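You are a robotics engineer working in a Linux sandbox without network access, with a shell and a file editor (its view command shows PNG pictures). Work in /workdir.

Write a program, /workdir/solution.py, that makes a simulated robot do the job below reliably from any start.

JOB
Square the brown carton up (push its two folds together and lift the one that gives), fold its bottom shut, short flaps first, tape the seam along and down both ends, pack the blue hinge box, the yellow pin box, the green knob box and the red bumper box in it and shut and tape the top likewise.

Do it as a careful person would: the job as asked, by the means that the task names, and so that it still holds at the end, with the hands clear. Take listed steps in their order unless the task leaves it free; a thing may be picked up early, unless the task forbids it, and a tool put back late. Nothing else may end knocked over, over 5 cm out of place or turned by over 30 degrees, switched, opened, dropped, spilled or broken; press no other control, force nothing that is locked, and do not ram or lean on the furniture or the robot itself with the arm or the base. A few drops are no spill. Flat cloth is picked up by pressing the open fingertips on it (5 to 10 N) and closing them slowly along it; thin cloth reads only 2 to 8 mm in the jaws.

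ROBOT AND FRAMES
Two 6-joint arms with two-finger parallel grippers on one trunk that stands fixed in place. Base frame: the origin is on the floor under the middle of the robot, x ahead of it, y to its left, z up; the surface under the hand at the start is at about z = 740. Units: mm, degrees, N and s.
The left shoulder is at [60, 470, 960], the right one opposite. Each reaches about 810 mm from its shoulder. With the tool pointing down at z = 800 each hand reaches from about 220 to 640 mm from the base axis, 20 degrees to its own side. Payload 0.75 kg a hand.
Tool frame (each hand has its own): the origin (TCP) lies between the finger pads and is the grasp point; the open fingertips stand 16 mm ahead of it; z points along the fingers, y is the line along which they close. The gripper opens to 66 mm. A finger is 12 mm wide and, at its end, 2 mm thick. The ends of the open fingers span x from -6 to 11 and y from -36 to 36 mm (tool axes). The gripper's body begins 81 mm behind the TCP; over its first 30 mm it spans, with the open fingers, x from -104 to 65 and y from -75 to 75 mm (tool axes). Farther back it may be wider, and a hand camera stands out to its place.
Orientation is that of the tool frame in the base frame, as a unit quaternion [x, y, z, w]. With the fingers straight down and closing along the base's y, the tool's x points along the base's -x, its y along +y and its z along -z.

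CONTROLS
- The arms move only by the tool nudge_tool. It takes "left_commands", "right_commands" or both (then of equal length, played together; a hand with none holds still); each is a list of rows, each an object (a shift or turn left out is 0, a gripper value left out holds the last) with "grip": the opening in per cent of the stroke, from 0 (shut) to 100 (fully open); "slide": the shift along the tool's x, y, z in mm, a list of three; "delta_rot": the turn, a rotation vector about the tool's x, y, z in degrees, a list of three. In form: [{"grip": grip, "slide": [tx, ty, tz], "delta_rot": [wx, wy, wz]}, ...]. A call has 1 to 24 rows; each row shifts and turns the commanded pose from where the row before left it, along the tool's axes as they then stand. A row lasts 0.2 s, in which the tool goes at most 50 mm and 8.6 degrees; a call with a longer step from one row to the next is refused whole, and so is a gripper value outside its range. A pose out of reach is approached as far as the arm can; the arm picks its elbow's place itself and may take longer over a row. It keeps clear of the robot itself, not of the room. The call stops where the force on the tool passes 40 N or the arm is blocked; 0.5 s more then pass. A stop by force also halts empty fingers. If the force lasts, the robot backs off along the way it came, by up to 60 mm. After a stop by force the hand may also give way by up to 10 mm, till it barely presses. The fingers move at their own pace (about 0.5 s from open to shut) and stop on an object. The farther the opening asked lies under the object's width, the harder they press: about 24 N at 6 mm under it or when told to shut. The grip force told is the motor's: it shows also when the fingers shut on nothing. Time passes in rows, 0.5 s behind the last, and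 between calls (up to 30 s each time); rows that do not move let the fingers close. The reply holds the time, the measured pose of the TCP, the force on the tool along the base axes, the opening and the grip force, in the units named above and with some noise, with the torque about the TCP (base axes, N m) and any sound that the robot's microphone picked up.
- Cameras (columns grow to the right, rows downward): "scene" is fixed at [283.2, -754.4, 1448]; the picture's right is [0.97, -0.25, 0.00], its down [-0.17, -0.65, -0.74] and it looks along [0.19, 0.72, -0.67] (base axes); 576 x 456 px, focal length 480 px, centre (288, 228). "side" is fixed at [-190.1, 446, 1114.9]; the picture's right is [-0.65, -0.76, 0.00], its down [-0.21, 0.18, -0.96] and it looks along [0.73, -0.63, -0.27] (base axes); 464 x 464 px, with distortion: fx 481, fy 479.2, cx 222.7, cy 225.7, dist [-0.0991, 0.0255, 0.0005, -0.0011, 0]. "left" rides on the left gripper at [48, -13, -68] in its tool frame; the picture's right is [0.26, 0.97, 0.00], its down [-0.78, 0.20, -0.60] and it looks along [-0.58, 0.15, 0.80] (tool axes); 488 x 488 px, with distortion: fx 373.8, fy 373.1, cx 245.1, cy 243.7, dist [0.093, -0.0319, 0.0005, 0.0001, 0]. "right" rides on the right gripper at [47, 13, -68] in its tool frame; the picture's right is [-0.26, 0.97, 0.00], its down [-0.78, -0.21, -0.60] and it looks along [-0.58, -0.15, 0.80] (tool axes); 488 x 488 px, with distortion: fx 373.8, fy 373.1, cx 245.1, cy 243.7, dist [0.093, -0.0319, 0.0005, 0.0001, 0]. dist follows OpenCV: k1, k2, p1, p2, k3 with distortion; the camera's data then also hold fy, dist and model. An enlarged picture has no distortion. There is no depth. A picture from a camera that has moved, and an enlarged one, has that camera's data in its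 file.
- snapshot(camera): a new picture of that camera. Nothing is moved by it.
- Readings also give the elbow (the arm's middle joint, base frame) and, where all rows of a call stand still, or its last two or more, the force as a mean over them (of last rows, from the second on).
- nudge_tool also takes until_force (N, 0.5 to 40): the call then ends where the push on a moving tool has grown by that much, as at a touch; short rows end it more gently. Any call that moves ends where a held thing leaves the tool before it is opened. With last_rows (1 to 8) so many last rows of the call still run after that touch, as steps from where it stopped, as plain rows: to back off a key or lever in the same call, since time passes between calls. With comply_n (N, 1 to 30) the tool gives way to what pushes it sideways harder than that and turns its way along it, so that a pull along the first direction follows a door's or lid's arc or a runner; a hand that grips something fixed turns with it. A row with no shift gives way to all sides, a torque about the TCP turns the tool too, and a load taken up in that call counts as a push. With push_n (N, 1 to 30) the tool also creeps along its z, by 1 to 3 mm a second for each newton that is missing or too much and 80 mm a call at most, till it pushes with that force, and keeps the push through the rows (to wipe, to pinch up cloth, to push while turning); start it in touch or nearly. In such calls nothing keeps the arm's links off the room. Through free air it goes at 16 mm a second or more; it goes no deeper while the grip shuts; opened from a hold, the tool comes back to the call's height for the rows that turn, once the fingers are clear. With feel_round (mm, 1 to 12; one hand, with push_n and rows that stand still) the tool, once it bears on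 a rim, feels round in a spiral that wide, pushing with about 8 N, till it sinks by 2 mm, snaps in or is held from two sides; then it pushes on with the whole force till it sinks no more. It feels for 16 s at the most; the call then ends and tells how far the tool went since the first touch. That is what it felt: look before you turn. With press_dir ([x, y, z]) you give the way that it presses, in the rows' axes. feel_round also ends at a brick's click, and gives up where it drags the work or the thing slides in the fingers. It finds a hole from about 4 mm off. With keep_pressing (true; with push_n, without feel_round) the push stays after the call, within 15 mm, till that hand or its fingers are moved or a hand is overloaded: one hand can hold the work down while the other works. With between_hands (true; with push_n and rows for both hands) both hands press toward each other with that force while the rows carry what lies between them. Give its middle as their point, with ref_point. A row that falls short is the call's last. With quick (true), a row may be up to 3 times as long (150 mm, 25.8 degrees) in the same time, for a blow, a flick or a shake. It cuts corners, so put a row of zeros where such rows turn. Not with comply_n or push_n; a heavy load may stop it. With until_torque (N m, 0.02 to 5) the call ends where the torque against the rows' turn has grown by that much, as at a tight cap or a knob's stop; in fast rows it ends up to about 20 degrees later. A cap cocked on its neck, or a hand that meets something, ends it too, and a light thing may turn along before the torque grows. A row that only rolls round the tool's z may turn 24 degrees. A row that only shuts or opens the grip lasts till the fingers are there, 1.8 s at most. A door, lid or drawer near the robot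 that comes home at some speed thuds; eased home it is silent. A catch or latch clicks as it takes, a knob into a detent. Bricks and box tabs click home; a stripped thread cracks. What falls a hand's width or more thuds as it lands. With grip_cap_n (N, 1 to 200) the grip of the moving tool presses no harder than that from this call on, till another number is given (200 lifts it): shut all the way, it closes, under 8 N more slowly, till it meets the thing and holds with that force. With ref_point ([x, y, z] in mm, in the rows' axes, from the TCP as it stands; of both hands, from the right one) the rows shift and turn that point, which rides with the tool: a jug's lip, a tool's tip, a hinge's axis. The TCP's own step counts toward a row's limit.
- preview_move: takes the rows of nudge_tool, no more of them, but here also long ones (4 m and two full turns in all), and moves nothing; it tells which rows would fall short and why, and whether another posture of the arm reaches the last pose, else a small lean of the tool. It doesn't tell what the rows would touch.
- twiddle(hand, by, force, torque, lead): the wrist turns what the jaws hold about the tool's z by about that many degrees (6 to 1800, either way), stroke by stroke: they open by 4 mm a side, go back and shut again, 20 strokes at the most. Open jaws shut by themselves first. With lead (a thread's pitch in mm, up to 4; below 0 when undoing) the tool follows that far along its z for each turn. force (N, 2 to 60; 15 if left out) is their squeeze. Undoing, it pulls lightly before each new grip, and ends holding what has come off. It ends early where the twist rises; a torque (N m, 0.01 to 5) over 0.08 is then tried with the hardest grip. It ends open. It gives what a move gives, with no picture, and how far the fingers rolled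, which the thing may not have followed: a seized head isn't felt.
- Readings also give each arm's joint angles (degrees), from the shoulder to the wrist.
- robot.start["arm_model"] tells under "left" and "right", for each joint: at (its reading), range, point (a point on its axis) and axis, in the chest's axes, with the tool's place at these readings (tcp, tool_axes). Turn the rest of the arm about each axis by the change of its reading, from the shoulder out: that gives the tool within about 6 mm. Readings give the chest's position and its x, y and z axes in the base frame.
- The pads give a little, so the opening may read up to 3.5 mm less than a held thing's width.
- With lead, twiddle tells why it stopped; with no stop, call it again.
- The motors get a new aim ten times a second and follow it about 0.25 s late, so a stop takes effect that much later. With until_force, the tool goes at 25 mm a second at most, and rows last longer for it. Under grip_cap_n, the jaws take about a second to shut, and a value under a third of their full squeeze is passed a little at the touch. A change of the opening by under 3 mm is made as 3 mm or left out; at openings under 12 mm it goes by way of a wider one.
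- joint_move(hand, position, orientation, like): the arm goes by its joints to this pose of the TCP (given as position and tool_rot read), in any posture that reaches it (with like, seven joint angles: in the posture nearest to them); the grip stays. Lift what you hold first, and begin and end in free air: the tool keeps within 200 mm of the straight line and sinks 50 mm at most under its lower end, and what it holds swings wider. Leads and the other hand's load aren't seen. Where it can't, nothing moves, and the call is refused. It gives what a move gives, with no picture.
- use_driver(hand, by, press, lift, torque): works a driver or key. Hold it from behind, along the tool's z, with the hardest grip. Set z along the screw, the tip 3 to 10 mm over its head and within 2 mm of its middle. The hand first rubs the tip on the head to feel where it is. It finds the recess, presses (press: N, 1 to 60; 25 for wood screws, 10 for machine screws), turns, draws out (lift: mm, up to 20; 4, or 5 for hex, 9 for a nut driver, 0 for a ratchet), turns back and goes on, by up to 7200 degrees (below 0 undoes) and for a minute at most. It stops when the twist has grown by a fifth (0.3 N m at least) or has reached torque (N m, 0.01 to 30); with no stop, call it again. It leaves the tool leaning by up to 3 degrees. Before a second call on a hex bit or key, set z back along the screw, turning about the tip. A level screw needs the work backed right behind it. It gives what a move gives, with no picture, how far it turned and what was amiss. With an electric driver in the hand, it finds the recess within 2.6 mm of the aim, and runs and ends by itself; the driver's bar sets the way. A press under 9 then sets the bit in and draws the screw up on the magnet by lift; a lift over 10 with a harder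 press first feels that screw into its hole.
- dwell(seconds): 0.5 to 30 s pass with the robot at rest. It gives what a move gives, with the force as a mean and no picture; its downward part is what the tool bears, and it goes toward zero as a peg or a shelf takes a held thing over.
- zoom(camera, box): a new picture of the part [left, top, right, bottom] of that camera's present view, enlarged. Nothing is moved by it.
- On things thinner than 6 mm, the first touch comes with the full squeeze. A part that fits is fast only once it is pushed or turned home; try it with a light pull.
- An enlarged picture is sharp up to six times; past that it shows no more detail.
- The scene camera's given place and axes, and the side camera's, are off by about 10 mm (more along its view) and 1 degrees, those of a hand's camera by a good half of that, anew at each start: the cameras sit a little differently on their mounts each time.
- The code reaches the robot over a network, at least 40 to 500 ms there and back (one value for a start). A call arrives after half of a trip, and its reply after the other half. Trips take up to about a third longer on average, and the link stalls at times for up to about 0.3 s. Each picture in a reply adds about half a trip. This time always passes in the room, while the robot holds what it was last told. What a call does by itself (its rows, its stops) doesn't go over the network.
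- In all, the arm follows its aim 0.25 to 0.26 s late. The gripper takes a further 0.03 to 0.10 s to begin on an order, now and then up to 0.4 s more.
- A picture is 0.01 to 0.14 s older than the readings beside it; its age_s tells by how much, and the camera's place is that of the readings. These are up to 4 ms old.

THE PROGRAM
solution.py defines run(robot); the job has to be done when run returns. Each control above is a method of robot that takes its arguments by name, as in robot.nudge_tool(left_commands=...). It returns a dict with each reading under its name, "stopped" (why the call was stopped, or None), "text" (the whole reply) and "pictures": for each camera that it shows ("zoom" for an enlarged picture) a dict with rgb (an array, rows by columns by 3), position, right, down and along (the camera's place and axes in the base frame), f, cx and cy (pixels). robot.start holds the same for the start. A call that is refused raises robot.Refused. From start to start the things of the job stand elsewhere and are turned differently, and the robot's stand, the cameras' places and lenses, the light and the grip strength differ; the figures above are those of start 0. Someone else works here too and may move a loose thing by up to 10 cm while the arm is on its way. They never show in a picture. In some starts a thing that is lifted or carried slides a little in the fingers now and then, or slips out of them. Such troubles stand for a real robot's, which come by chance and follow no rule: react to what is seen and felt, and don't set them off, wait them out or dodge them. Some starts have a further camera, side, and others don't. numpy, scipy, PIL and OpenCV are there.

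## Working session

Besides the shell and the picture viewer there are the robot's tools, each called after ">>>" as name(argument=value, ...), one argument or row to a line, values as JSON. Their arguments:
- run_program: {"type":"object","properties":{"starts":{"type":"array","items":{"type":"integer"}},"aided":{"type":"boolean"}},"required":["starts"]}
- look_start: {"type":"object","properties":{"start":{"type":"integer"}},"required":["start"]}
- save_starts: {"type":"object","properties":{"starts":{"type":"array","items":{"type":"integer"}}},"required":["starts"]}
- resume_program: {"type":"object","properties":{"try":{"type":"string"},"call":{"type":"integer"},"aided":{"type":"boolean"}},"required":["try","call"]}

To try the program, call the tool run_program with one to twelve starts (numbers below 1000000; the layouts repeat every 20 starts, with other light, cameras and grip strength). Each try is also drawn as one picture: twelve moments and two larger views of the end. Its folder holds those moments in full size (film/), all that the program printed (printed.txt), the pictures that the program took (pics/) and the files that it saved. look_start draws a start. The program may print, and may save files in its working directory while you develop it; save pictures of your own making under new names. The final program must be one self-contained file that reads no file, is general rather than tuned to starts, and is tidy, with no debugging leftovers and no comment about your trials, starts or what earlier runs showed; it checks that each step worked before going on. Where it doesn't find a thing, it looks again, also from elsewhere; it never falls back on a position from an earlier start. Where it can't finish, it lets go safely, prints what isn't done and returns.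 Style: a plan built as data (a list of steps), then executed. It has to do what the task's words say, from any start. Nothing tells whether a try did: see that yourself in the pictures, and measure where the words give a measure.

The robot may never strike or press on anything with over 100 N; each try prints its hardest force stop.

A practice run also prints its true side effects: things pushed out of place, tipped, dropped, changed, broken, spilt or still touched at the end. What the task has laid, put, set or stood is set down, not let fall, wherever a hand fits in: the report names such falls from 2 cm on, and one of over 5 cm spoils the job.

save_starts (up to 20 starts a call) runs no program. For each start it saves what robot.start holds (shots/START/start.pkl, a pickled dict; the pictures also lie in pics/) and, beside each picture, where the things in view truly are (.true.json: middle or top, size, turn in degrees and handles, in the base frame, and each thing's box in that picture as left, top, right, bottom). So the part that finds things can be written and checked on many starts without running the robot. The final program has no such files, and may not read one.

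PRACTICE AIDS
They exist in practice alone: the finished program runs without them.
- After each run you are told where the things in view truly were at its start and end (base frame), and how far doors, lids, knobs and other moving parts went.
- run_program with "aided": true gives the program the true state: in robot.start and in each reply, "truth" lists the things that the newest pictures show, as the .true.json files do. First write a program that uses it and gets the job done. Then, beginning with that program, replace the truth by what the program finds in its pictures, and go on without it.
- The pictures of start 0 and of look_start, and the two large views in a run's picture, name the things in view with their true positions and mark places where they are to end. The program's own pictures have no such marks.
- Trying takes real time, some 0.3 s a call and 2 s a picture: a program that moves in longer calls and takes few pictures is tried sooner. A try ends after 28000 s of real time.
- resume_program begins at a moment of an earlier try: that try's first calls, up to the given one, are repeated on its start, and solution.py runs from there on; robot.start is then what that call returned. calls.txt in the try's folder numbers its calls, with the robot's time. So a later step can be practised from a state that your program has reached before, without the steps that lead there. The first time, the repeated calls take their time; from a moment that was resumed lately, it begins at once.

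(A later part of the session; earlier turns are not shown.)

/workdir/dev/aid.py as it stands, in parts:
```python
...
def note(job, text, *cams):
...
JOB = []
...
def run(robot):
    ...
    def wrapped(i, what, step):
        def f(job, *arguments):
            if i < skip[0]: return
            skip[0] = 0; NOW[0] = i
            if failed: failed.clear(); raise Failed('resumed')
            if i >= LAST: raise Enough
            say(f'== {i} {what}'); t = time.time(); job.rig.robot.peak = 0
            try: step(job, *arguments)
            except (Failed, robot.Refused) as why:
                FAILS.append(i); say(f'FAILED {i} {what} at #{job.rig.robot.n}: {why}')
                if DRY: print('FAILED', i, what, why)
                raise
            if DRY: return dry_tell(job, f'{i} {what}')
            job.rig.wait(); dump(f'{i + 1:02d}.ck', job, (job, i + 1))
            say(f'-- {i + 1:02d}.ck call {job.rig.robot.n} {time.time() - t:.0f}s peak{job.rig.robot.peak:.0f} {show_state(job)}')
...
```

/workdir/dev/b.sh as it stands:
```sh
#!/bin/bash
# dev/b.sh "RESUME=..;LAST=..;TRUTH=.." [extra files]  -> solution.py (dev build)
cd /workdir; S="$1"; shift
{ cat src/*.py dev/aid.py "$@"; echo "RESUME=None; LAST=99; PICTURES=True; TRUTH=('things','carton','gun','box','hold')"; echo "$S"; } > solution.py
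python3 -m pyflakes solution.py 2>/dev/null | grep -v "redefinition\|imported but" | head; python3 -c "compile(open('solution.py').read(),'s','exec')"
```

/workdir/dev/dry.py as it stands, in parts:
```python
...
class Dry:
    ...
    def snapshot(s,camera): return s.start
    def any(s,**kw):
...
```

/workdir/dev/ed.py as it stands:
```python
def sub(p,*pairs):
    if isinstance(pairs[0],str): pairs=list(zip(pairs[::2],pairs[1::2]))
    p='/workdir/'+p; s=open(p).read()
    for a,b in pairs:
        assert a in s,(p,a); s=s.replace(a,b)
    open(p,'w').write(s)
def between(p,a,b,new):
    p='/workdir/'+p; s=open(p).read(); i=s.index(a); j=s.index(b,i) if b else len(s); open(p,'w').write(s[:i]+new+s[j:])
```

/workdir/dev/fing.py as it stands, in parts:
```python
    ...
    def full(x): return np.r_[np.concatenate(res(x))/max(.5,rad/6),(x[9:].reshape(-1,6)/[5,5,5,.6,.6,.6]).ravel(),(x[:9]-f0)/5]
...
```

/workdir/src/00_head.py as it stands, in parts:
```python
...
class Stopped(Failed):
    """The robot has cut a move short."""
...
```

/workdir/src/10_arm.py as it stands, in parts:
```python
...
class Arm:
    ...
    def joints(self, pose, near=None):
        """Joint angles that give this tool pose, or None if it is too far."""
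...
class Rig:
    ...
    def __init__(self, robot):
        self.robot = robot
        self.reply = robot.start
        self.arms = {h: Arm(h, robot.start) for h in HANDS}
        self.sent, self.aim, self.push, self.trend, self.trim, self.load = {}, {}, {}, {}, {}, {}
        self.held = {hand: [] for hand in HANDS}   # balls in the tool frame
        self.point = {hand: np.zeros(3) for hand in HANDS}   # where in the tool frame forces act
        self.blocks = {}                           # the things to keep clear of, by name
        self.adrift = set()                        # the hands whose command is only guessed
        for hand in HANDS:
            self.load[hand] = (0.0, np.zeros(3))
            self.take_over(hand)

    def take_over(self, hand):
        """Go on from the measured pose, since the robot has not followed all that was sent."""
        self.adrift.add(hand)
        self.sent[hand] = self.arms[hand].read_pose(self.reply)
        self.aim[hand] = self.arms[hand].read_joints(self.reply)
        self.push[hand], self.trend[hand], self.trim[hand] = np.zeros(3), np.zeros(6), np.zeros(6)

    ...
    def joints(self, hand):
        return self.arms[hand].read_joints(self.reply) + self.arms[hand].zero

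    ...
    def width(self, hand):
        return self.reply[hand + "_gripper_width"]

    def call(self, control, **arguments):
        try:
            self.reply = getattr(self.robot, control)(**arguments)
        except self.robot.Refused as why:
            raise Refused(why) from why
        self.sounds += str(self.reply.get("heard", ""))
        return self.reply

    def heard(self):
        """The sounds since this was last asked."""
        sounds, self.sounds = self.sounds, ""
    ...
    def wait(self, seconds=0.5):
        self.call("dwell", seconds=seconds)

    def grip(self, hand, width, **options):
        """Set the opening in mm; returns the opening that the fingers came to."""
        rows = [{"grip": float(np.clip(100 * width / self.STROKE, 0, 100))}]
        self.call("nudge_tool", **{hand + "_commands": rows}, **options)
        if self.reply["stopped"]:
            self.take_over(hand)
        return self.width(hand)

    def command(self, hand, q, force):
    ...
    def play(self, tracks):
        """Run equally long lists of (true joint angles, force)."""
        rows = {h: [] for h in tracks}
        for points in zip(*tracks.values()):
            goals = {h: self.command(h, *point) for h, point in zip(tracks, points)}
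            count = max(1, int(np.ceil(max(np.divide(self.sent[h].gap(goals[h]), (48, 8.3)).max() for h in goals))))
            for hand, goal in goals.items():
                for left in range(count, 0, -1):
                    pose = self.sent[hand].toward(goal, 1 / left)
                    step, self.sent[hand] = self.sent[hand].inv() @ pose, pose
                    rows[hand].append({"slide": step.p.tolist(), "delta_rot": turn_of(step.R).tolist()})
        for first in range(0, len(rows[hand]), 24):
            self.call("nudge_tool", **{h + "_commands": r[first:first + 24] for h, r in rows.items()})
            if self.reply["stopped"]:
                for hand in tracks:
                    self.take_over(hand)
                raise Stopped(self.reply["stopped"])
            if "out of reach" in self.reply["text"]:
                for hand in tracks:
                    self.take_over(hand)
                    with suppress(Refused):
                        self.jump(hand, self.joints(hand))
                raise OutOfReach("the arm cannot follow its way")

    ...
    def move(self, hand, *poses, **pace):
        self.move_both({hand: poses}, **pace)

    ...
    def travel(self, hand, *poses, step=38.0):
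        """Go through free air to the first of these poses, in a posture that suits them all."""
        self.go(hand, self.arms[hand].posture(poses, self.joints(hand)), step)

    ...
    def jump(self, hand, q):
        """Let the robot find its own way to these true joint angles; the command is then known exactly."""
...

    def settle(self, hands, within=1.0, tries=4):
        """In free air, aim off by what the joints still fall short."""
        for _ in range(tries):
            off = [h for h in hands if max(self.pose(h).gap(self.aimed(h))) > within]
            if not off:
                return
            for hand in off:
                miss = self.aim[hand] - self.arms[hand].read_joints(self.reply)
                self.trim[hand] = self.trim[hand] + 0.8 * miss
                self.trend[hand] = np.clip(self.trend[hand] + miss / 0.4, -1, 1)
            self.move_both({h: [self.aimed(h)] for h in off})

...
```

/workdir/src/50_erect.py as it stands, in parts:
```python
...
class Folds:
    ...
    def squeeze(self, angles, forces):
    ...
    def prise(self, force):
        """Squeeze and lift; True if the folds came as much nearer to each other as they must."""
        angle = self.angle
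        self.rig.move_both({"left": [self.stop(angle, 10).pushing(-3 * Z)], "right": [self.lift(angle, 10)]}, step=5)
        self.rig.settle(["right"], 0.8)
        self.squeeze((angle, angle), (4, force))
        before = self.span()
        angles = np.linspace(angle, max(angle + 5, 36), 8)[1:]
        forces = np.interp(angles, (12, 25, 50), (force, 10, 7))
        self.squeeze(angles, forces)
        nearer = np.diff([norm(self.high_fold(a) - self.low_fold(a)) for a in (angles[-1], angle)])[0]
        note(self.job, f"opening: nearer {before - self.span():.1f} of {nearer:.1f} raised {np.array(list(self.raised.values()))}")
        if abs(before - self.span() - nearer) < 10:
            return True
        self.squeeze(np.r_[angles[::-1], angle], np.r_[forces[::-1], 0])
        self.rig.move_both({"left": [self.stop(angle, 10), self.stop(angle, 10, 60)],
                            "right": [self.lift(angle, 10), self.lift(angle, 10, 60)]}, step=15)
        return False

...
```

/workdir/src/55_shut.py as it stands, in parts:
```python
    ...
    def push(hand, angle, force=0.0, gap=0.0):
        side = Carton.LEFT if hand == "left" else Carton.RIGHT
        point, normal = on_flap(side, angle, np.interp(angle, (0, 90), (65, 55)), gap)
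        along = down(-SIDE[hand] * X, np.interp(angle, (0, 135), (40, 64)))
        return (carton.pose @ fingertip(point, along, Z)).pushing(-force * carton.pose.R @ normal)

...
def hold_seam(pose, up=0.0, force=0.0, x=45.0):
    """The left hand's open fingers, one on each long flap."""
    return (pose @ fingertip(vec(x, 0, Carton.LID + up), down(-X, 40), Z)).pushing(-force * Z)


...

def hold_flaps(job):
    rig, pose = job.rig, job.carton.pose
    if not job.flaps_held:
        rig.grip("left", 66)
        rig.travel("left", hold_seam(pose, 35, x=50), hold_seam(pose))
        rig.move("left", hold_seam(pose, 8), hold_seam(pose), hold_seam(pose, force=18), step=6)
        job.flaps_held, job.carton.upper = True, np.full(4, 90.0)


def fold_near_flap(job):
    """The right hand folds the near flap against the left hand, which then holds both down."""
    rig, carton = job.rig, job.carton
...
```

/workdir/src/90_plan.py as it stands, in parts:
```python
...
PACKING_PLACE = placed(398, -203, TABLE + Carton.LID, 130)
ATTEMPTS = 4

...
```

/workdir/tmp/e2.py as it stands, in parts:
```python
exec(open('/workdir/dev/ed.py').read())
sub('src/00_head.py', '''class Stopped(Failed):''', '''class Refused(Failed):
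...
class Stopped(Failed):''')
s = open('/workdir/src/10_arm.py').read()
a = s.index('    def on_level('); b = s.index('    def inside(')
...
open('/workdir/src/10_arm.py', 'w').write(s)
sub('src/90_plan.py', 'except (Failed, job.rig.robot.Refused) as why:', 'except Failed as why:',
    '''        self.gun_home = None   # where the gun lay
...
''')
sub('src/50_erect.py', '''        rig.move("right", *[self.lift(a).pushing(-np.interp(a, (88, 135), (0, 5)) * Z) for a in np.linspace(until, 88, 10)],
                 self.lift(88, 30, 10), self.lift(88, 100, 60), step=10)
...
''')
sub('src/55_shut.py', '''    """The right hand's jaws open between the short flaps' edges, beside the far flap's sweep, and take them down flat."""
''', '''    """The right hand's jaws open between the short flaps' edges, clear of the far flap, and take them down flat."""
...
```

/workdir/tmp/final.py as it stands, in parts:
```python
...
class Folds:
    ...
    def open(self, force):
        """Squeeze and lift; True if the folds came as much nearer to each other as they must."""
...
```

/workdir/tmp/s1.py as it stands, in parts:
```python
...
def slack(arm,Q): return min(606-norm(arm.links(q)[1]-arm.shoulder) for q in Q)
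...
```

```bash
cd /workdir; cat > tmp/e3.py <<'EOF'
exec(open('/workdir/dev/ed.py').read())
sub('src/10_arm.py', '''        self.sounds += str(self.reply.get("heard", ""))
        return self.reply
''', '''        self.sounds += str(self.reply.get("heard", ""))
        if self.reply["stopped"]:   # both arms go slack, also one that stood still
            for hand in HANDS:
                self.take_over(hand)
''', '''        if self.reply["stopped"]:
            self.take_over(hand)
        return self.width(hand)
''', '''        return self.width(hand)
''', '''                for hand in tracks:
                    self.take_over(hand)
                raise Stopped(self.reply["stopped"])
''', '''                raise Stopped(self.reply["stopped"])
''', '''                    self.take_over(hand)
                    with suppress(Refused):
                        self.jump(hand, self.joints(hand))
                raise OutOfReach''', '''                    self.take_over(hand)
                    self.anchor(hand)
                raise OutOfReach''', '''    def settle(self, hands,''', '''    def anchor(self, hand):
        """If a hand's command is only guessed, set it to where the hand is."""
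        if hand in self.adrift:
            with suppress(Refused):
                self.jump(hand, self.joints(hand))

    def settle(self, hands,''')
sub('src/55_shut.py', '''def hold_flaps(job):
    rig, pose = job.rig, job.carton.pose
    if not job.flaps_held:
        rig.grip("left", 66)
        rig.travel("left", hold_seam(pose, 35, x=50), hold_seam(pose))
        rig.move("left", hold_seam(pose, 8), hold_seam(pose), hold_seam(pose, force=18), step=6)
        job.flaps_held, job.carton.upper = True, np.full(4, 90.0)
''', '''def hold_flaps(job):
    """The left hand presses both long flaps down, also anew when a stop has let it go slack."""
    rig, pose = job.rig, job.carton.pose
    if not job.flaps_held:
        rig.grip("left", 66)
        rig.travel("left", hold_seam(pose, 35, x=50), hold_seam(pose))
    if not rig.push["left"].any():
        rig.anchor("left")
        rig.move("left", hold_seam(pose, 8), hold_seam(pose), hold_seam(pose, force=18), step=6)
    job.flaps_held, job.carton.upper = True, np.full(4, 90.0)
''')
sub('src/90_plan.py', 'ATTEMPTS = 4', 'ATTEMPTS = 6')
EOF
python3 tmp/e3.py; grep -n "self.call(\|rig.call(" src/*.py; sed -i 's/except (Failed, robot.Refused) as why/except Failed as why/' dev/aid.py; dev/b.sh "PICTURES=False;LAST=17;MAXFAIL=9"; python3 dev/dry.py 5 | tail -2
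```

```text
src/10_arm.py:236:        self.call("dwell", seconds=seconds)
src/10_arm.py:241:        self.call("nudge_tool", **{hand + "_commands": rows}, **options)
src/10_arm.py:266:            self.call("nudge_tool", **{h + "_commands": r[first:first + 24] for h, r in rows.items()})
src/10_arm.py:411:        self.call("joint_move", hand=hand, position=(pose.p - arm.offset).tolist(),
Done: the carton is packed and taped at both ends.
end 615 [406, -260, 747] yaw73 k-88 u[0, 90, 90, 0]
```

>>> run_program(
  starts=[122,227],
  aided=true,
)

```text
start 122: the program ran to its end; ended at 656 s after 342 calls; force stops 0; side effects: none; picture: runs/099_start122/film.png
truly, at the start (base frame, mm): brown carton middle [435.0, -176.0, 742.0], turned -86.0 degrees; blue hinge box middle [395.0, 180.0, 769.0], turned -90.0 degrees; brown carton inside top [391.0, -179.0, 828.0], turned -86.0 degrees; yellow pin box middle [395.0, 65.0, 764.0], turned -90.0 degrees; green knob box middle [485.0, 180.0, 769.0], turned -90.0 degrees; red bumper box middle [485.0, 65.0, 761.0], turned -90.0 degrees; spares board middle [440.0, 125.0, 744.0], turned -90.0 degrees; brown carton front bottom flap middle [342.0, -183.0, 742.0], turned to 0.0 degrees (shut 90.0, open 0.0); brown carton left bottom flap middle [343.0, -148.0, 749.0], turned to 0.0 degrees (shut 90.0, open 0.0); brown carton back bottom flap middle [355.0, -353.0, 752.0], turned to 0.0 degrees (shut 90.0, open 0.0); brown carton left wall middle [433.0, -141.0, 749.0], turned to 2.0 degrees (shut 90.0, open 0.0); brown carton back wall middle [448.0, -345.0, 752.0], turned to 178.0 degrees (shut 90.0, open 0.0); brown carton right bottom flap middle [361.0, -387.0, 745.0], turned to -0.0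 degrees (shut 90.0, open 0.0); brown carton right wall middle [451.0, -381.0, 745.0], turned to 2.0 degrees (shut 90.0, open 0.0); brown carton left top flap middle [522.0, -134.0, 749.0], turned to 0.0 degrees (shut 90.0, open 0.0); brown carton front top flap middle [529.0, -169.0, 742.0], turned to 0.0 degrees (shut 90.0, open 0.0)
truly, at the end (base frame, mm): brown carton middle [440.0, -231.0, 915.0], turned -74.0 degrees; blue hinge box middle [395.0, 180.0, 769.0], turned -90.0 degrees; brown carton inside top [483.0, -219.0, 829.0], turned -74.0 degrees; yellow pin box middle [395.0, 65.0, 764.0], turned -90.0 degrees; green knob box middle [485.0, 180.0, 769.0], turned -90.0 degrees; red bumper box middle [485.0, 65.0, 761.0], turned -90.0 degrees; brown carton front top flap middle [350.0, -257.0, 914.0], turned to 1.5 degrees (shut 90.0, open 0.0); brown carton front bottom flap middle [488.0, -217.0, 872.0], turned to 90.2 degrees (shut 90.0, open 0.0); brown carton right wall middle [475.0, -351.0, 829.0], turned to 87.8 degrees (shut 90.0, open 0.0); brown carton right bottom flap middle [508.0, -297.0, 827.0], turned to 90.0 degrees (shut 90.0, open 0.0); brown carton right top flap middle [388.0, -376.0, 829.0], turned to -0.0 degrees (shut 90.0, open 0.0); brown carton left bottom flap middle [464.0, -146.0, 830.0], turned to 90.0 degrees (shut 90.0, open 0.0); brown carton back bottom flap middle [490.0, -223.0, 785.0], turned to 90.2 degrees (shut 90.0, open 0.0); brown carton left wall middle [407.0, -117.0, 828.0], turned to 87.8 degrees (shut 90.0, open 0.0); brown carton left top flap middle [321.0, -142.0, 828.0], turned to 0.0 degrees (shut 90.0, open 0.0); brown carton back wall middle [442.0, -237.0, 742.0], turned to 92.2 degrees (shut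 90.0, open 0.0)
truly, parts that move: brown carton front bottom flap turns from 90 (shut) to 0 (open) degrees: 0 at the start, -0.5 to 90.3 on the way, 90.2 at the end; brown carton left bottom flap turns from 90 (shut) to 0 (open) degrees: 0 at the start, 0 to 127.1 on the way, 90 at the end; brown carton back bottom flap turns from 90 (shut) to 0 (open) degrees: 0 at the start, -0.9 to 90.3 on the way, 90.2 at the end; brown carton left wall turns from 90 (shut) to 0 (open) degrees: 2 at the start, 2 to 135 on the way, 87.8 at the end; brown carton back wall turns from 90 (shut) to 0 (open) degrees: 178 at the start, 45 to 178 on the way, 92.2 at the end; brown carton right bottom flap turns from 90 (shut) to 0 (open) degrees: -0 at the start, -0 to 133 on the way, 90 at the end; brown carton right wall turns from 90 (shut) to 0 (open) degrees: 2 at the start, 2 to 135 on the way, 87.8 at the end; brown carton left top flap turns from 90 (shut) to 0 (open) degrees: 0 at the start, 0 to 0 on the way, 0 at the end
end 342 [441, -234, 828] yaw106 k-2 u[0, 0, 0, 2]

start 227: the program ran to its end; ended at 804 s after 380 calls; force stops 0; side effects: none; picture: runs/099_start227/film.png
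truly, at the start (base frame, mm): brown carton middle [435.0, -149.0, 742.0], turned -89.0 degrees; blue hinge box middle [399.0, 187.0, 769.0], turned -92.0 degrees; brown carton inside top [391.0, -150.0, 828.0], turned -89.0 degrees; yellow pin box middle [395.0, 73.0, 764.0], turned -92.0 degrees; green knob box middle [489.0, 184.0, 769.0], turned -92.0 degrees; red bumper box middle [485.0, 69.0, 761.0], turned -92.0 degrees; brown carton left bottom flap middle [345.0, -115.0, 749.0], turned to 0.0 degrees (shut 90.0, open 0.0); brown carton front bottom flap middle [342.0, -150.0, 742.0], turned to 0.0 degrees (shut 90.0, open 0.0); brown carton left wall middle [435.0, -114.0, 749.0], turned to 2.0 degrees (shut 90.0, open 0.0); brown carton back bottom flap middle [344.0, -320.0, 752.0], turned to 0.0 degrees (shut 90.0, open 0.0); brown carton left top flap middle [525.0, -113.0, 749.0], turned to 0.0 degrees (shut 90.0, open 0.0); brown carton front top flap middle [529.0, -148.0, 742.0], turned to 0.0 degrees (shut 90.0, open 0.0); brown carton back wall middle [437.0, -319.0, 752.0], turned to 178.0 degrees (shut 90.0, open 0.0); brown carton right bottom flap middle [348.0, -355.0, 745.0], turned to -0.0 degrees (shut 90.0, open 0.0); spares board middle [442.0, 131.0, 744.0], turned -92.0 degrees; brown carton right wall middle [438.0, -354.0, 745.0], turned to 2.0 degrees (shut 90.0, open 0.0)
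truly, at the end (base frame, mm): brown carton middle [436.0, -235.0, 915.0], turned -75.0 degrees; blue hinge box middle [399.0, 187.0, 769.0], turned -92.0 degrees; brown carton inside top [479.0, -223.0, 829.0], turned -75.0 degrees; yellow pin box middle [395.0, 73.0, 764.0], turned -92.0 degrees; green knob box middle [489.0, 184.0, 769.0], turned -92.0 degrees; red bumper box middle [485.0, 69.0, 761.0], turned -92.0 degrees; brown carton front top flap middle [345.0, -259.0, 914.0], turned to 1.5 degrees (shut 90.0, open 0.0); brown carton front bottom flap middle [485.0, -221.0, 872.0], turned to 90.2 degrees (shut 90.0, open 0.0); brown carton right wall middle [468.0, -355.0, 829.0], turned to 88.0 degrees (shut 90.0, open 0.0); brown carton right bottom flap middle [502.0, -301.0, 827.0], turned to 90.0 degrees (shut 90.0, open 0.0); brown carton right top flap middle [381.0, -378.0, 829.0], turned to -0.0 degrees (shut 90.0, open 0.0); brown carton back bottom flap middle [486.0, -227.0, 785.0], turned to 90.2 degrees (shut 90.0, open 0.0); brown carton left bottom flap middle [461.0, -149.0, 830.0], turned to 90.0 degrees (shut 90.0, open 0.0); brown carton left wall middle [405.0, -120.0, 828.0], turned to 88.0 degrees (shut 90.0, open 0.0); red tape gun middle [482.0, -560.0, 769.0], turned 1.0 degrees; brown carton back wall middle [437.0, -240.0, 742.0], turned to 92.0 degrees (shut 90.0, open 0.0)
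truly, parts that move: brown carton left bottom flap turns from 90 (shut) to 0 (open) degrees: 0 at the start, 0 to 128.9 on the way, 90 at the end; brown carton front bottom flap turns from 90 (shut) to 0 (open) degrees: 0 at the start, -0.8 to 90.3 on the way, 90.2 at the end; brown carton left wall turns from 90 (shut) to 0 (open) degrees: 2 at the start, 2 to 135 on the way, 88 at the end; brown carton back bottom flap turns from 90 (shut) to 0 (open) degrees: 0 at the start, -1.6 to 90.4 on the way, 90.2 at the end; brown carton left top flap turns from 90 (shut) to 0 (open) degrees: 0 at the start, 0 to 0 on the way, 0 at the end; brown carton front top flap turns from 90 (shut) to 0 (open) degrees: 0 at the start, -2.2 to 12.1 on the way, 1.5 at the end; brown carton back wall turns from 90 (shut) to 0 (open) degrees: 178 at the start, 45 to 178 on the way, 92 at the end; brown carton right bottom flap turns from 90 (shut) to 0 (open) degrees: -0 at the start, -0 to 132.2 on the way, 90 at the end
Could not see that the tape gun lies where it did: the tape gun did not lie where it was.
end 380 [436, -237, 829] yaw105 k-2 u[0, 0, 0, 2]
```

```bash
cd /workdir; awk '/== 13 put/,/== 16/' runs/099_start227/notes.txt | grep -v "heard rip\|tape True" | cut -c1-200; awk '/== 1 square/,/== 2/' runs/099_start227/notes.txt | cut -c1-180;  sed -n 60,130p runs/096_start227/calls.txt | awk '{printf "%s:%s:%s ", $1,$2,substr($4,1,2)}'
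```

```text
== 13 put the tape gun back
#284 hold[-47,-15,1] phi47 tw2 roller[-171,-2,51] Re[-1,-3,1] f[-3,0,4] w22 | d[-1,5,0] r[0,0,0] k2 u[90,90,90,90] | roller[-172,0,46] lean-13
#290 down Re[-2,0,0] f[-8,2,3] w22 | d[-1,5,0] r[0,0,-1] k2 u[90,90,90,90] | roller[-518,-1,-159] lean90
-- 14.ck call 293 46s peak14 [376,-199,876] yaw128 k2 u[90,90,90,90]
== 14 check the bottom's tape
#297 saw carton q0.25 at[382,-192,876] 129 moved[2,3] 0 err[5,6,0] 0.8 k3/2 u[90,90,90,90]/[90,90,90,90]
#301 saw carton q0.26 at[383,-194,876] 128 moved[1,-2] -0 err[7,5,0] 0.5 k2/2 u[90,90,90,90]/[90,90,90,90]
-- 15.ck call 303 21s peak13 [376,-199,876] yaw128 k2 u[90,90,90,90]
== 15 see that the tape gun lies where it did
#306 saw tape q0.30 at[563,-555,769] 1 moved[77,3] 1 err[10,5,0] 1.2
#310 saw tape q0.29 at[562,-557,769] 1 moved[-1,-2] -0 err[9,3,0] 0.9
#310 gun back 76 mm 0 deg | d[0,8,0] r[0,0,-1] k2 u[90,90,90,90]
#313 saw tape q0.30 at[562,-557,769] 1 moved[0,0] -0 err[9,3,0] 0.9
#323 at the thing Re[2,2,3] f[-3,1,4] w50 | d[0,8,0] r[0,0,-1] k2 u[90,90,90,90]
#326 hold[-39,-15,1] phi44 tw1 roller[-522,3,-155] Re[3,1,3] f[-13,3,4] w22 | d[0,8,0] r[0,0,-1] k2 u[90,90,90,90] | roller[-518,-2,-160] lean90
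#329 hold[-39,-15,2] phi48 tw1 roller[-350,63,-162] Re[2,-4,1] f[-3,1,5] w22 | d[0,8,0] r[0,0,-1] k2 u[90,90,90,90] | roller[-351,69,-166] lean-18
#332 hold[-39,-15,2] phi47 tw1 roller[-212,8,-60] Re[0,-2,-1] f[-6,-2,6] w22 | d[1,8,0] r[0,0,0] k2 u[90,90,90,90] | roller[-216,4,-63] lean-0
#333 hold[-39,-15,2] phi47 tw1 roller[-212,8,-60] Re[0,-2,-1] f[-6,-2,6] w22 | d[1,8,0] r[0,0,0] k2 u[90,90,90,90] | roller[-216,4,-63] lean-0
#339 down Re[4,0,5] f[-4,2,-10] w22 | d[0,8,0] r[0,0,0] k2 u[90,90,90,90] | roller[-475,55,-160] lean90
FAILED 15 see that the tape gun lies where it did at #341: the tape gun did not lie where it was
#341 let go
#341 failed Re[1,0,1] f[-8,4,0] w50 | d[0,8,0] r[0,0,0] k2 u[90,90,90,90]
#346 let go done | d[1,8,0] r[0,0,0] k2 u[90,90,90,90]
#350 saw carton q0.23 at[384,-193,876] 128 moved[1,1] 0 err[8,5,0] 0.5 k2/2 u[90,90,90,90]/[90,90,90,90]
== 15 see that the tape gun lies where it did
#353 saw tape q0.28 at[492,-558,769] 0 moved[6,1] -0 err[10,2,0] -0.5
#353 gun back 6 mm 0 deg Re[-1,-1,-3] f[-6,0,6] w66 | d[0,9,0] r[0,0,0] k2 u[90,90,90,90]
-- 16.ck call 354 8s peak4 [376,-199,876] yaw128 k2 u[90,90,90,90]
== 16 lay the carton on its side
== 1 square the carton up
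#56 saw carton q0.18 at[444,-227,746] 91 moved[0,0] -0 err[8,7,0] 0.4 k88/88 u[0,0,0,0]/[0,0,0,0]
#64 slid Le[9,2,7] f[-1,-6,-15] w0 Re[0,-2,2] f[-1,1,-10] w0 | d[-19,-1,57] r[0,1,0] k88 u[0,0,0,0]
#71 saw carton q0.21 at[394,-242,746] 91 moved[13,3] 1 err[7,5,0] 0.6 k88/88 u[0,0,0,0]/[0,0,0,0]
#78 slid Le[5,-1,7] f[0,-7,-10] w0 Re[1,0,2] f[-2,1,-10] w0 | d[-7,-1,13] r[0,2,0] k88 u[0,0,0,0]
#84 saw carton q0.22 at[386,-244,746] 90 moved[5,1] -0 err[6,5,0] 0.5 k88/88 u[0,0,0,0]/[0,0,0,0]
#89 touch firm Le[-1,-3,3] f[2,-2,-10] w0 Re[0,-1,4] f[4,2,-17] w65 | d[-4,-1,6] r[0,0,0] k88 u[0,0,0,0]
#90 touch light Le[-1,-3,2] f[1,-1,-5] w0 Re[0,-1,3] f[3,2,-13] w65 | d[-4,-1,6] r[0,0,0] k88 u[0,0,0,0]
#95 opening: nearer 17.7 of 18.6 raised [1.  1.5] Le[3,6,-4] f[1,-12,-4] w0 Re[3,3,2] f[-2,7,-1] w66 | d[-8,-48,2] r[0,1,0] k54 u[0,0,0,0]
#101 overbent Le[-1,1,-1] f[1,-1,2] w0 Re[3,-2,-1] f[4,5,-10] w66 | d[38,-57,1] r[0,2,0] k-45 u[0,0,0,0]
#106 saw carton q0.18 at[391,-262,828] 88 moved[5,-3] -1 err[7,4,0] 0.4 k0/0 u[0,0,0,0]/[0,0,0,0]
-- 02.ck call 107 156s peak29 [383,-266,829] yaw88 k0 u[0,0,0,0]
== 2 stand it bottom up
60:131.1:nu 61:132.4:nu 62:134.2:nu 63:136.7:nu 64:138.7:nu 65:144.3:nu 66:146.9:nu 67:148.2:nu 68:151.3:nu 69:152.6:dw 70:152.8:sn 71:156.0:nu 72:160.2:nu 73:161.6:nu 74:164.6:nu 75:165.7:nu 76:167.5:nu 77:169.3:nu 78:171.1:nu 79:175.2:nu 80:176.6:nu 81:179.7:nu 82:180.9:dw 83:181.2:sn 84:184.0:nu 85:188.0:nu 86:191.0:nu 87:192.6:nu 88:194.3:nu 89:195.3:nu 90:196.7:nu 91:197.6:nu 92:198.6:nu 93:199.5:nu 94:200.6:nu 95:202.5:nu 96:206.9:nu 97:207.9:nu 98:209.1:nu 99:210.8:nu 100:215.0:nu 101:216.0:jo 102:217.0:nu 103:218.8:nu 104:220.5:nu 105:221.5:jo 106:223.2:nu 107:224.4:dw 108:224.7:sn 109:227.8:nu 110:229.0:dw 111:229.3:sn 112:232.7:nu 113:238.3:nu 114:240.5:nu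 115:241.9:nu 116:244.8:nu 117:246.0:nu 118:247.6:nu 119:249.4:nu 120:251.2:nu 121:256.8:nu 122:259.3:nu 123:260.7:nu 124:263.8:nu 125:265.0:dw 126:265.3:sn 127:268.3:nu 128:272.3:nu 129:275.4:nu 130:276.9:nu 
```

```bash
cd /workdir; cat > solution.py <<'EOF'
import cv2, numpy as np
def run(robot):
    r = robot.start
    for h in ('left', 'right'): print(h, r[h + '_position'], r[h + '_wrist_force'], r[h + '_joint angles'], r[h + '_gripper_width'])
    print(r.get('stopped'))
    im = []
    for c in ('scene', 'side', 'left'):
        try: im.append(cv2.resize(robot.snapshot(camera=c)['pictures'][c]['rgb'][..., ::-1], (480, 440)))
        except robot.Refused: pass
    cv2.imwrite('view.png', np.hstack(im))
EOF
```

```text
(no output)
```

>>> resume_program(
  try="096_start227",
  call=100,
)

```text
start 227: the program ran to its end; ended at 216 s after 3 calls; force stops 1, the hardest at 40 N; side effects: none; picture: runs/100_start227/film.png
truly, at the start (base frame, mm): brown carton middle [435.0, -149.0, 742.0], turned -89.0 degrees; blue hinge box middle [399.0, 187.0, 769.0], turned -92.0 degrees; brown carton inside top [391.0, -150.0, 828.0], turned -89.0 degrees; yellow pin box middle [395.0, 73.0, 764.0], turned -92.0 degrees; green knob box middle [489.0, 184.0, 769.0], turned -92.0 degrees; red bumper box middle [485.0, 69.0, 761.0], turned -92.0 degrees; brown carton left bottom flap middle [345.0, -115.0, 749.0], turned to 0.0 degrees (shut 90.0, open 0.0); brown carton front bottom flap middle [342.0, -150.0, 742.0], turned to 0.0 degrees (shut 90.0, open 0.0); brown carton left wall middle [435.0, -114.0, 749.0], turned to 2.0 degrees (shut 90.0, open 0.0); brown carton back bottom flap middle [344.0, -320.0, 752.0], turned to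 0.0 degrees (shut 90.0, open 0.0); brown carton left top flap middle [525.0, -113.0, 749.0], turned to 0.0 degrees (shut 90.0, open 0.0); brown carton front top flap middle [529.0, -148.0, 742.0], turned to 0.0 degrees (shut 90.0, open 0.0); brown carton back wall middle [437.0, -319.0, 752.0], turned to 178.0 degrees (shut 90.0, open 0.0); brown carton right bottom flap middle [348.0, -355.0, 745.0], turned to -0.0 degrees (shut 90.0, open 0.0); spares board middle [442.0, 131.0, 744.0], turned -92.0 degrees; brown carton right wall middle [438.0, -354.0, 745.0], turned to 2.0 degrees (shut 90.0, open 0.0)
truly, at the end (base frame, mm): brown carton middle [386.0, -175.0, 742.0], turned -91.0 degrees; blue hinge box middle [399.0, 187.0, 769.0], turned -92.0 degrees; brown carton inside top [342.0, -174.0, 828.0], turned -91.0 degrees; yellow pin box middle [395.0, 73.0, 764.0], turned -92.0 degrees; green knob box middle [489.0, 184.0, 769.0], turned -92.0 degrees; red bumper box middle [485.0, 69.0, 761.0], turned -92.0 degrees; brown carton right wall middle [384.0, -380.0, 745.0], turned to 2.0 degrees (shut 90.0, open 0.0); brown carton back wall middle [384.0, -345.0, 752.0], turned to 178.0 degrees (shut 90.0, open 0.0); brown carton right bottom flap middle [294.0, -379.0, 745.0], turned to 0.0 degrees (shut 90.0, open 0.0); brown carton back bottom flap middle [291.0, -344.0, 751.0], turned to 0.3 degrees (shut 90.0, open 0.0); brown carton back top flap middle [478.0, -346.0, 751.0], turned to 0.3 degrees (shut 90.0, open 0.0); red tape gun middle [477.0, -560.0, 769.0], turned 0.0 degrees; brown carton front bottom flap middle [292.0, -174.0, 742.0], turned to 0.0 degrees (shut 90.0, open 0.0); brown carton front top flap middle [480.0, -176.0, 742.0],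 turned to -0.0 degrees (shut 90.0, open 0.0); brown carton left wall middle [387.0, -140.0, 749.0], turned to 2.0 degrees (shut 90.0, open 0.0); brown carton left bottom flap middle [297.0, -139.0, 748.0], turned to 0.3 degrees (shut 90.0, open 0.0)
truly, parts that move: brown carton left bottom flap turns from 90 (shut) to 0 (open) degrees: 0 at the start, 0 to 0.3 on the way, 0.3 at the end; brown carton front bottom flap turns from 90 (shut) to 0 (open) degrees: 0 at the start, 0 to 0 on the way, 0 at the end; brown carton left wall turns from 90 (shut) to 0 (open) degrees: 2 at the start, 2 to 2 on the way, 2 at the end; brown carton back bottom flap turns from 90 (shut) to 0 (open) degrees: 0 at the start, 0 to 0.4 on the way, 0.3 at the end; brown carton left top flap turns from 90 (shut) to 0 (open) degrees: 0 at the start, 0 to 0.3 on the way, 0.3 at the end; brown carton front top flap turns from 90 (shut) to 0 (open) degrees: 0 at the start, 0 to 0 on the way, -0 at the end; brown carton back wall turns from 90 (shut) to 0 (open) degrees: 178 at the start, 178 to 178 on the way, 178 at the end; brown carton right bottom flap turns from 90 (shut) to 0 (open) degrees: -0 at the start, -0.1 to -0 on the way, 0 at the end
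left [291.0, 401.3, 1063.4] [5.1, -1.9, 3.1] [13.5, -26.8, 0.0, 115.5, 3.6, 84.8, 13.5] 40.0
right [382.7, -415.8, 852.0] [-0.4, 0.6, -1.6] [-2.7, 9.9, 0.0, 123.6, 26.1, 52.1, -21.9] 66.0
None
```

```bash
cd /workdir; cat > tmp/e4.py <<'EOF'
exec(open('/workdir/dev/ed.py').read())
sub('src/50_erect.py', '''        self.squeeze(np.r_[angles[::-1], angle], np.r_[forces[::-1], 0])
''', '''        self.squeeze([*angles[::-1], angle], [7] * len(angles) + [0])
''')
EOF
python3 tmp/e4.py
cat > tmp/p2.py <<'EOF'
# loosen the grip on the gun: SLIP = list of 'raise' / 'carry', one for each take
_take_gun_move = Rig.move
def _m(rig, hand, *poses, **kw):
    job = JOB[0]
    if hand == 'right' and job.hold is not None and SLIP:
        if SLIP[0] == 'raise' and len(poses) == 8 and kw.get('step') == 12:
            SLIP.pop(0); _take_gun_move(rig, hand, *poses[:2], **kw); rig.grip('right', 0, grip_cap_n=1); poses = poses[2:]
        elif SLIP[0].startswith('carry') and len(poses) == 7 and kw.get('step') == 20:
            k = int(SLIP.pop(0)[5:]); _take_gun_move(rig, hand, *poses[:k], **kw)
            rig.grip('right', 0, grip_cap_n=1); rig.wait(); rig.grip('right', 0, grip_cap_n=200); poses = poses[k:]
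            note(job, 'slid')
    return _take_gun_move(rig, hand, *poses, **kw)
Rig.move = _m
EOF
grep -h "09.ck\|30.ck" runs/094_start0/notes.txt; dev/b.sh "RESUME='094_start0/09';LAST=16;PICTURES=False;MAXFAIL=9;SLIP=['raise','carry1']" tmp/p2.py
```

```text
-- 09.ck call 205 2s peak21 [387,-197,876] yaw128 k2 u[90,90,90,90]
-- 30.ck call 633 2s peak20 [397,-205,792] yaw131 k-2 u[90,90,90,90]
```

>>> resume_program(
  try="094_start0",
  call=205,
  aided=true,
)

```text
start 0: the program ran to its end; ended at 736 s after 164 calls; force stops 0; side effects: none; picture: runs/101_start0/film.png
truly, at the start (base frame, mm): brown carton middle [431.0, -144.0, 742.0], turned -105.0 degrees; blue hinge box middle [395.0, 180.0, 769.0], turned -90.0 degrees; brown carton inside top [388.0, -132.0, 828.0], turned -105.0 degrees; yellow pin box middle [395.0, 65.0, 764.0], turned -90.0 degrees; green knob box middle [485.0, 180.0, 769.0], turned -90.0 degrees; red bumper box middle [485.0, 65.0, 761.0], turned -90.0 degrees; brown carton front bottom flap middle [341.0, -119.0, 742.0], turned to 0.0 degrees (shut 90.0, open 0.0); brown carton left bottom flap middle [354.0, -86.0, 749.0], turned to 0.0 degrees (shut 90.0, open 0.0); brown carton left wall middle [440.0, -110.0, 749.0], turned to 2.0 degrees (shut 90.0, open 0.0); brown carton back bottom flap middle [296.0, -283.0, 752.0], turned to 0.0 degrees (shut 90.0, open 0.0); brown carton back wall middle [386.0, -307.0, 752.0], turned to 178.0 degrees (shut 90.0, open 0.0); brown carton right bottom flap middle [290.0, -318.0, 745.0], turned to -0.0 degrees (shut 90.0, open 0.0); brown carton left top flap middle [527.0, -133.0, 749.0], turned to 0.0 degrees (shut 90.0, open 0.0); brown carton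 right wall middle [377.0, -342.0, 745.0], turned to 2.0 degrees (shut 90.0, open 0.0); brown carton front top flap middle [522.0, -168.0, 742.0], turned to 0.0 degrees (shut 90.0, open 0.0); brown carton back top flap middle [477.0, -332.0, 752.0], turned to 0.0 degrees (shut 90.0, open 0.0)
truly, at the end (base frame, mm): brown carton middle [320.0, -246.0, 876.0], turned -52.0 degrees; blue hinge box middle [395.0, 180.0, 769.0], turned -90.0 degrees; brown carton inside top [388.0, -192.0, 921.0], turned -52.0 degrees; yellow pin box middle [395.0, 65.0, 764.0], turned -90.0 degrees; green knob box middle [485.0, 180.0, 769.0], turned -90.0 degrees; red bumper box middle [485.0, 65.0, 761.0], turned -90.0 degrees; red tape gun middle [477.0, -566.0, 769.0], turned 18.0 degrees; brown carton right wall middle [466.0, -290.0, 876.0], turned to 87.9 degrees (shut 90.0, open 0.0); brown carton right bottom flap middle [440.0, -256.0, 923.0], turned to 90.0 degrees (shut 90.0, open 0.0); brown carton right top flap middle [466.0, -290.0, 787.0], turned to -0.0 degrees (shut 90.0, open 0.0); brown carton front bottom flap middle [354.0, -219.0, 927.0], turned to 90.2 degrees (shut 90.0, open 0.0); brown carton back bottom flap middle [426.0, -170.0, 927.0], turned to 90.3 degrees (shut 90.0, open 0.0); carton leaflet middle [765.0, -236.0, 873.0], turned -88.0 degrees; brown carton back wall middle [460.0, -143.0, 876.0], turned to 92.1 degrees (shut 90.0, open 0.0); spares board middle [440.0, 125.0, 744.0], turned -90.0 degrees; brown carton front top flap middle [321.0, -245.0, 783.0], turned to 1.7 degrees (shut 90.0, open 0.0)
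truly, parts that move: brown carton front bottom flap turns from 90 (shut) to 0 (open) degrees: 0 at the start, -0.9 to 90.3 on the way, 90.2 at the end; brown carton left bottom flap turns from 90 (shut) to 0 (open) degrees: 0 at the start, 0 to 129.3 on the way, 90 at the end; brown carton left wall turns from 90 (shut) to 0 (open) degrees: 2 at the start, 2 to 135 on the way, 87.9 at the end; brown carton back bottom flap turns from 90 (shut) to 0 (open) degrees: 0 at the start, -1.5 to 90.3 on the way, 90.3 at the end; brown carton back wall turns from 90 (shut) to 0 (open) degrees: 178 at the start, 45 to 178 on the way, 92.1 at the end; brown carton right bottom flap turns from 90 (shut) to 0 (open) degrees: -0 at the start, -0 to 131.9 on the way, 90 at the end; brown carton left top flap turns from 90 (shut) to 0 (open) degrees: 0 at the start, 0 to 0 on the way, 0 at the end; brown carton right wall turns from 90 (shut) to 0 (open) degrees: 2 at the start, 2 to 135 on the way, 87.9 at the end
   #224 STOPPED: stopped in row 6 (right hand): the held thing left the tool; the commanded pose is now the measured one
Could not take the tape gun: stopped in row 6 (right hand): the held thing left the tool; the commanded pose is now the measured one.
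Could not take the tape gun: the tape gun has slipped.
end 369 [390, -195, 876] yaw128 k2 u[90, 90, 90, 90]
```

```bash
cd /workdir; grep -v "heard rip\|tape True\|^-- \|glance" runs/101_start0/notes.txt | cut -c1-210 | head -60
```

```text
== 9 take the tape gun
#208 saw tape q0.28 at[466,-568,769] 18 moved[0,0] 1
#218 at the thing Le[-3,-1,5] f[3,-5,-22] w66 Re[2,-1,2] f[-3,1,6] w50 | d[-5,-1,0] r[0,0,0] k2 u[90,90,90,90]
#221 hold[-38,-15,0] phi45 tw0 roller[-442,53,-154] Le[-3,-1,5] f[2,-5,-22] w66 Re[2,0,2] f[-1,0,1] w22 | d[-5,-1,0] r[0,0,0] k2 u[90,90,90,90] | roller[-437,46,-158] lean90
   #224 STOPPED: stopped in row 6 (right hand): the held thing left the tool; the commanded pose is now the measured one
FAILED 9 take the tape gun at #224: stopped in row 6 (right hand): the held thing left the tool; the commanded pose is now the measured one
#224 let go
#224 failed Le[0,0,0] f[2,-5,-8] w66 Re[0,0,0] f[1,0,-8] w11 | d[-5,-3,0] r[0,0,0] k2 u[90,84,90,86] | roller[-443,67,-158] lean91
#229 let go done Le[0,-1,3] f[3,-7,-10] w66 | d[-5,-3,0] r[0,0,0] k2 u[90,79,90,83]
#233 saw carton q0.23 at[384,-192,876] 128 moved[1,2] -0 err[-4,4,0] -0.1 k2/2 u[90,90,90,90]/[89,77,90,82]
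== 8 hold the bottom shut
== 9 take the tape gun
#239 saw tape q0.27 at[459,-613,769] 30 moved[12,-49] -10
#242 saw tape q0.29 at[459,-614,769] 29 moved[0,0] -0
#248 at the thing Le[2,-1,5] f[0,-2,-21] w66 | d[-6,-3,0] r[0,0,0] k2 u[90,90,90,90]
#251 hold[-40,-15,0] phi45 tw-0 roller[-448,72,-154] Le[2,-1,5] f[0,-2,-21] w66 | d[-6,-3,0] r[0,0,0] k2 u[90,90,90,90] | roller[-444,71,-159] lean90
#253 hold[-39,-15,0] phi47 tw0 roller[-379,168,-165] Le[2,-1,5] f[0,-1,-21] w66 | d[-6,-3,0] r[0,0,0] k2 u[90,90,90,90] | roller[-380,176,-171] lean-12
#257 slid Le[2,-1,5] f[2,-5,-21] w66 | d[-6,-3,0] r[0,0,0] k2 u[90,90,90,90] | roller[-428,213,-176] lean5
#260 hold[-39,-15,0] phi47 LOST Le[2,-1,5] f[2,-4,-21] w66 Re[-1,0,-2] f[2,0,2] w22 | d[-6,-3,0] r[0,0,0] k2 u[90,90,90,90] | roller[-200,-6,-123] lean-4
FAILED 9 take the tape gun at #260: the tape gun has slipped
#260 let go
#260 failed Le[2,-1,5] f[2,-4,-21] w66 Re[-1,0,-2] f[2,0,2] w22 | d[-6,-3,0] r[0,0,0] k2 u[90,90,90,90] | roller[-200,-6,-123] lean-4
#261 hold[-39,-15,0] phi47 LOST Le[2,-1,5] f[2,-4,-21] w66 Re[-1,0,-2] f[2,0,2] w22 | d[-6,-3,0] r[0,0,0] k2 u[90,90,90,90] | roller[-200,-6,-123] lean-4
#267 down Le[3,0,5] f[2,-4,-20] w66 Re[0,2,-1] f[-1,0,0] w22 | d[-6,-3,0] r[0,0,0] k2 u[90,90,90,90] | roller[-452,-6,-159] lean90
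#274 let go done Le[3,0,5] f[2,-4,-20] w66 | d[-6,-3,0] r[0,0,0] k2 u[90,90,90,90]
#278 saw carton q0.27 at[387,-191,876] 128 moved[2,1] 0 err[-4,3,0] -0.1 k2/2 u[90,90,90,90]/[90,90,90,90]
== 8 hold the bottom shut
== 9 take the tape gun
#282 saw tape q0.27 at[522,-547,769] 18 moved[56,21] 0
#285 saw tape q0.27 at[522,-547,769] 19 moved[0,1] 0
#296 at the thing Le[3,0,5] f[2,-4,-21] w66 Re[2,-1,1] f[-2,1,1] w50 | d[-5,-1,0] r[0,0,0] k2 u[90,90,90,90]
#299 hold[-39,-15,0] phi45 tw-0 roller[-457,-1,-153] Le[3,0,5] f[2,-4,-21] w66 Re[2,-1,1] f[1,0,1] w22 | d[-5,-1,0] r[0,0,0] k2 u[90,90,90,90] | roller[-453,-5,-159] lean90
#302 hold[-38,-15,0] phi48 tw0 roller[-372,78,-161] Le[3,0,5] f[2,-4,-21] w66 Re[2,1,-1] f[0,0,4] w22 | d[-5,-1,0] r[0,0,0] k2 u[90,90,90,90] | roller[-369,83,-168] lean-9
#305 hold[-45,-15,1] phi47 tw0 roller[-212,4,-67] Le[3,0,5] f[2,-4,-21] w66 Re[1,1,-2] f[-3,0,4] w22 | d[-5,-1,0] r[0,0,0] k2 u[90,90,90,90] | roller[-216,0,-70] lean0
== 10 tape the bottom's first end
#311 hold[-45,-15,1] phi47 tw-10 roller[-137,13,-38] Le[4,1,5] f[-2,5,-24] w66 Re[1,-1,-2] f[-3,6,5] w25 | d[-5,-1,0] r[0,0,0] k2 u[90,90,90,90] | roller[-139,2,-43] lean-11
#312 wall top Le[5,1,5] f[-3,5,-23] w66 Re[-1,-1,-2] f[-6,5,6] w25 | d[-5,-1,0] r[0,0,0] k2 u[90,90,90,90] | roller[-139,2,-6] lean-11
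== 11 tape the bottom's seam
#316 hold[-49,-15,0] phi49 tw-1 roller[-119,7,25] Le[4,1,5] f[-3,4,-22] w66 Re[1,-1,-1] f[-4,-3,4] w22 | d[-5,-1,0] r[0,0,0] k2 u[90,90,90,90] | roller[-122,5,23] lean11
#320 hold[-49,-15,0] phi49 tw-1 roller[-114,0,13] Le[4,1,5] f[-2,4,-22] w66 Re[0,-1,1] f[-1,0,-6] w22 | d[-5,-1,0] r[0,0,0] k2 u[90,90,90,90] | roller[-116,-2,12] lean11
#322 hold[-49,-15,1] phi49 tw-1 roller[-50,1,13] Le[4,1,5] f[-2,4,-22] w66 Re[0,-3,1] f[1,3,-6] w22 | d[-5,-1,0] r[0,0,0] k2 u[90,90,90,90] | roller[-52,-2,12] lean11
#323 left off Le[4,3,-4] f[-1,0,1] w66 Re[-1,-2,1] f[-5,-2,-4] w22 | d[-5,-1,0] r[0,0,0] k2 u[90,90,90,90] | roller[-50,-3,13] lean10
#329 hold[-49,-15,0] phi49 tw-1 roller[25,1,13] Le[2,0,6] f[-1,1,-16] w0 Re[1,-1,1] f[-3,-1,-3] w22 | d[-5,-1,0] r[0,0,0] k2 u[90,90,90,90] | roller[24,-2,12] lean10
#331 hold[-49,-15,0] phi49 tw-1 roller[108,-1,12] Le[2,1,6] f[-2,3,-15] w0 Re[2,-2,0] f[-6,-5,-1] w22 | d[-5,-1,0] r[0,0,0] k2 u[90,90,90,90] | roller[105,-5,12] lean10
#331 rolled Le[2,1,6] f[-2,3,-15] w0 Re[2,-2,0] f[-6,-5,-1] w22 | d[-5,-1,0] r[0,0,0] k2 u[90,90,90,90] | roller[105,-5,12] lean10
== 12 tape the bottom's last end
#335 hold[-50,-15,1] phi49 tw0 roller[154,0,-6] Le[2,1,6] f[-2,2,-15] w0 Re[-3,-1,4] f[0,-1,3] w22 | d[-5,-1,0] r[0,0,0] k2 u[90,90,90,90] | roller[151,-3,-3] lean62
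#337 hold[-50,-15,1] phi49 tw10 roller[139,5,-17] Le[1,1,6] f[-3,3,-24] w0 Re[-6,2,6] f[4,-7,6] w24 | d[-5,-1,0] r[0,0,0] k2 u[90,90,90,90] | roller[136,10,-14] lean58
#339 hold[-50,-15,1] phi49 tw11 roller[138,6,-44] Le[1,1,6] f[-2,3,-24] w0 Re[-5,1,7] f[5,-5,3] w25 | d[-5,-1,0] r[0,0,0] k2 u[90,90,90,90] | roller[135,12,-41] lean58
   #340 heard snap
#340 cut Le[1,1,5] f[-2,2,-24] w0 Re[-1,0,1] f[2,-5,5] w25 | d[-8,-1,0] r[0,0,0] k2 u[90,90,90,90] | roller[140,12,-45] lean30
== 13 put the tape gun back
#346 hold[-52,-15,-2] phi49 tw2 roller[-171,3,47] Re[0,-2,-2] f[-2,0,1] w22 | d[-8,-1,0] r[0,0,0] k2 u[90,90,90,90] | roller[-171,-4,44] lean-13
#352 down Re[5,0,5] f[1,0,-14] w22 | d[-8,-1,0] r[0,0,0] k2 u[90,90,90,90] | roller[-438,46,-159] lean90
== 14 check the bottom's tape
#359 saw carton q0.21 at[386,-189,876] 128 moved[1,0] -0 err[-4,5,0] -0.3 k2/2 u[90,90,90,90]/[90,90,90,90]
#363 saw carton q0.22 at[387,-192,876] 128 moved[1,-3] 0 err[-3,3,0] 0.0 k2/2 u[90,90,90,90]/[90,90,90,90]
== 15 see that the tape gun lies where it did
#368 saw tape q0.30 at[473,-565,769] 18 moved[7,3] 1 err[-4,1,0] 0.5
#368 gun back 7 mm 1 deg Re[1,0,-1] f[-1,0,1] w66 | d[-4,-1,0] r[0,0,0] k2 u[90,90,90,90]
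```

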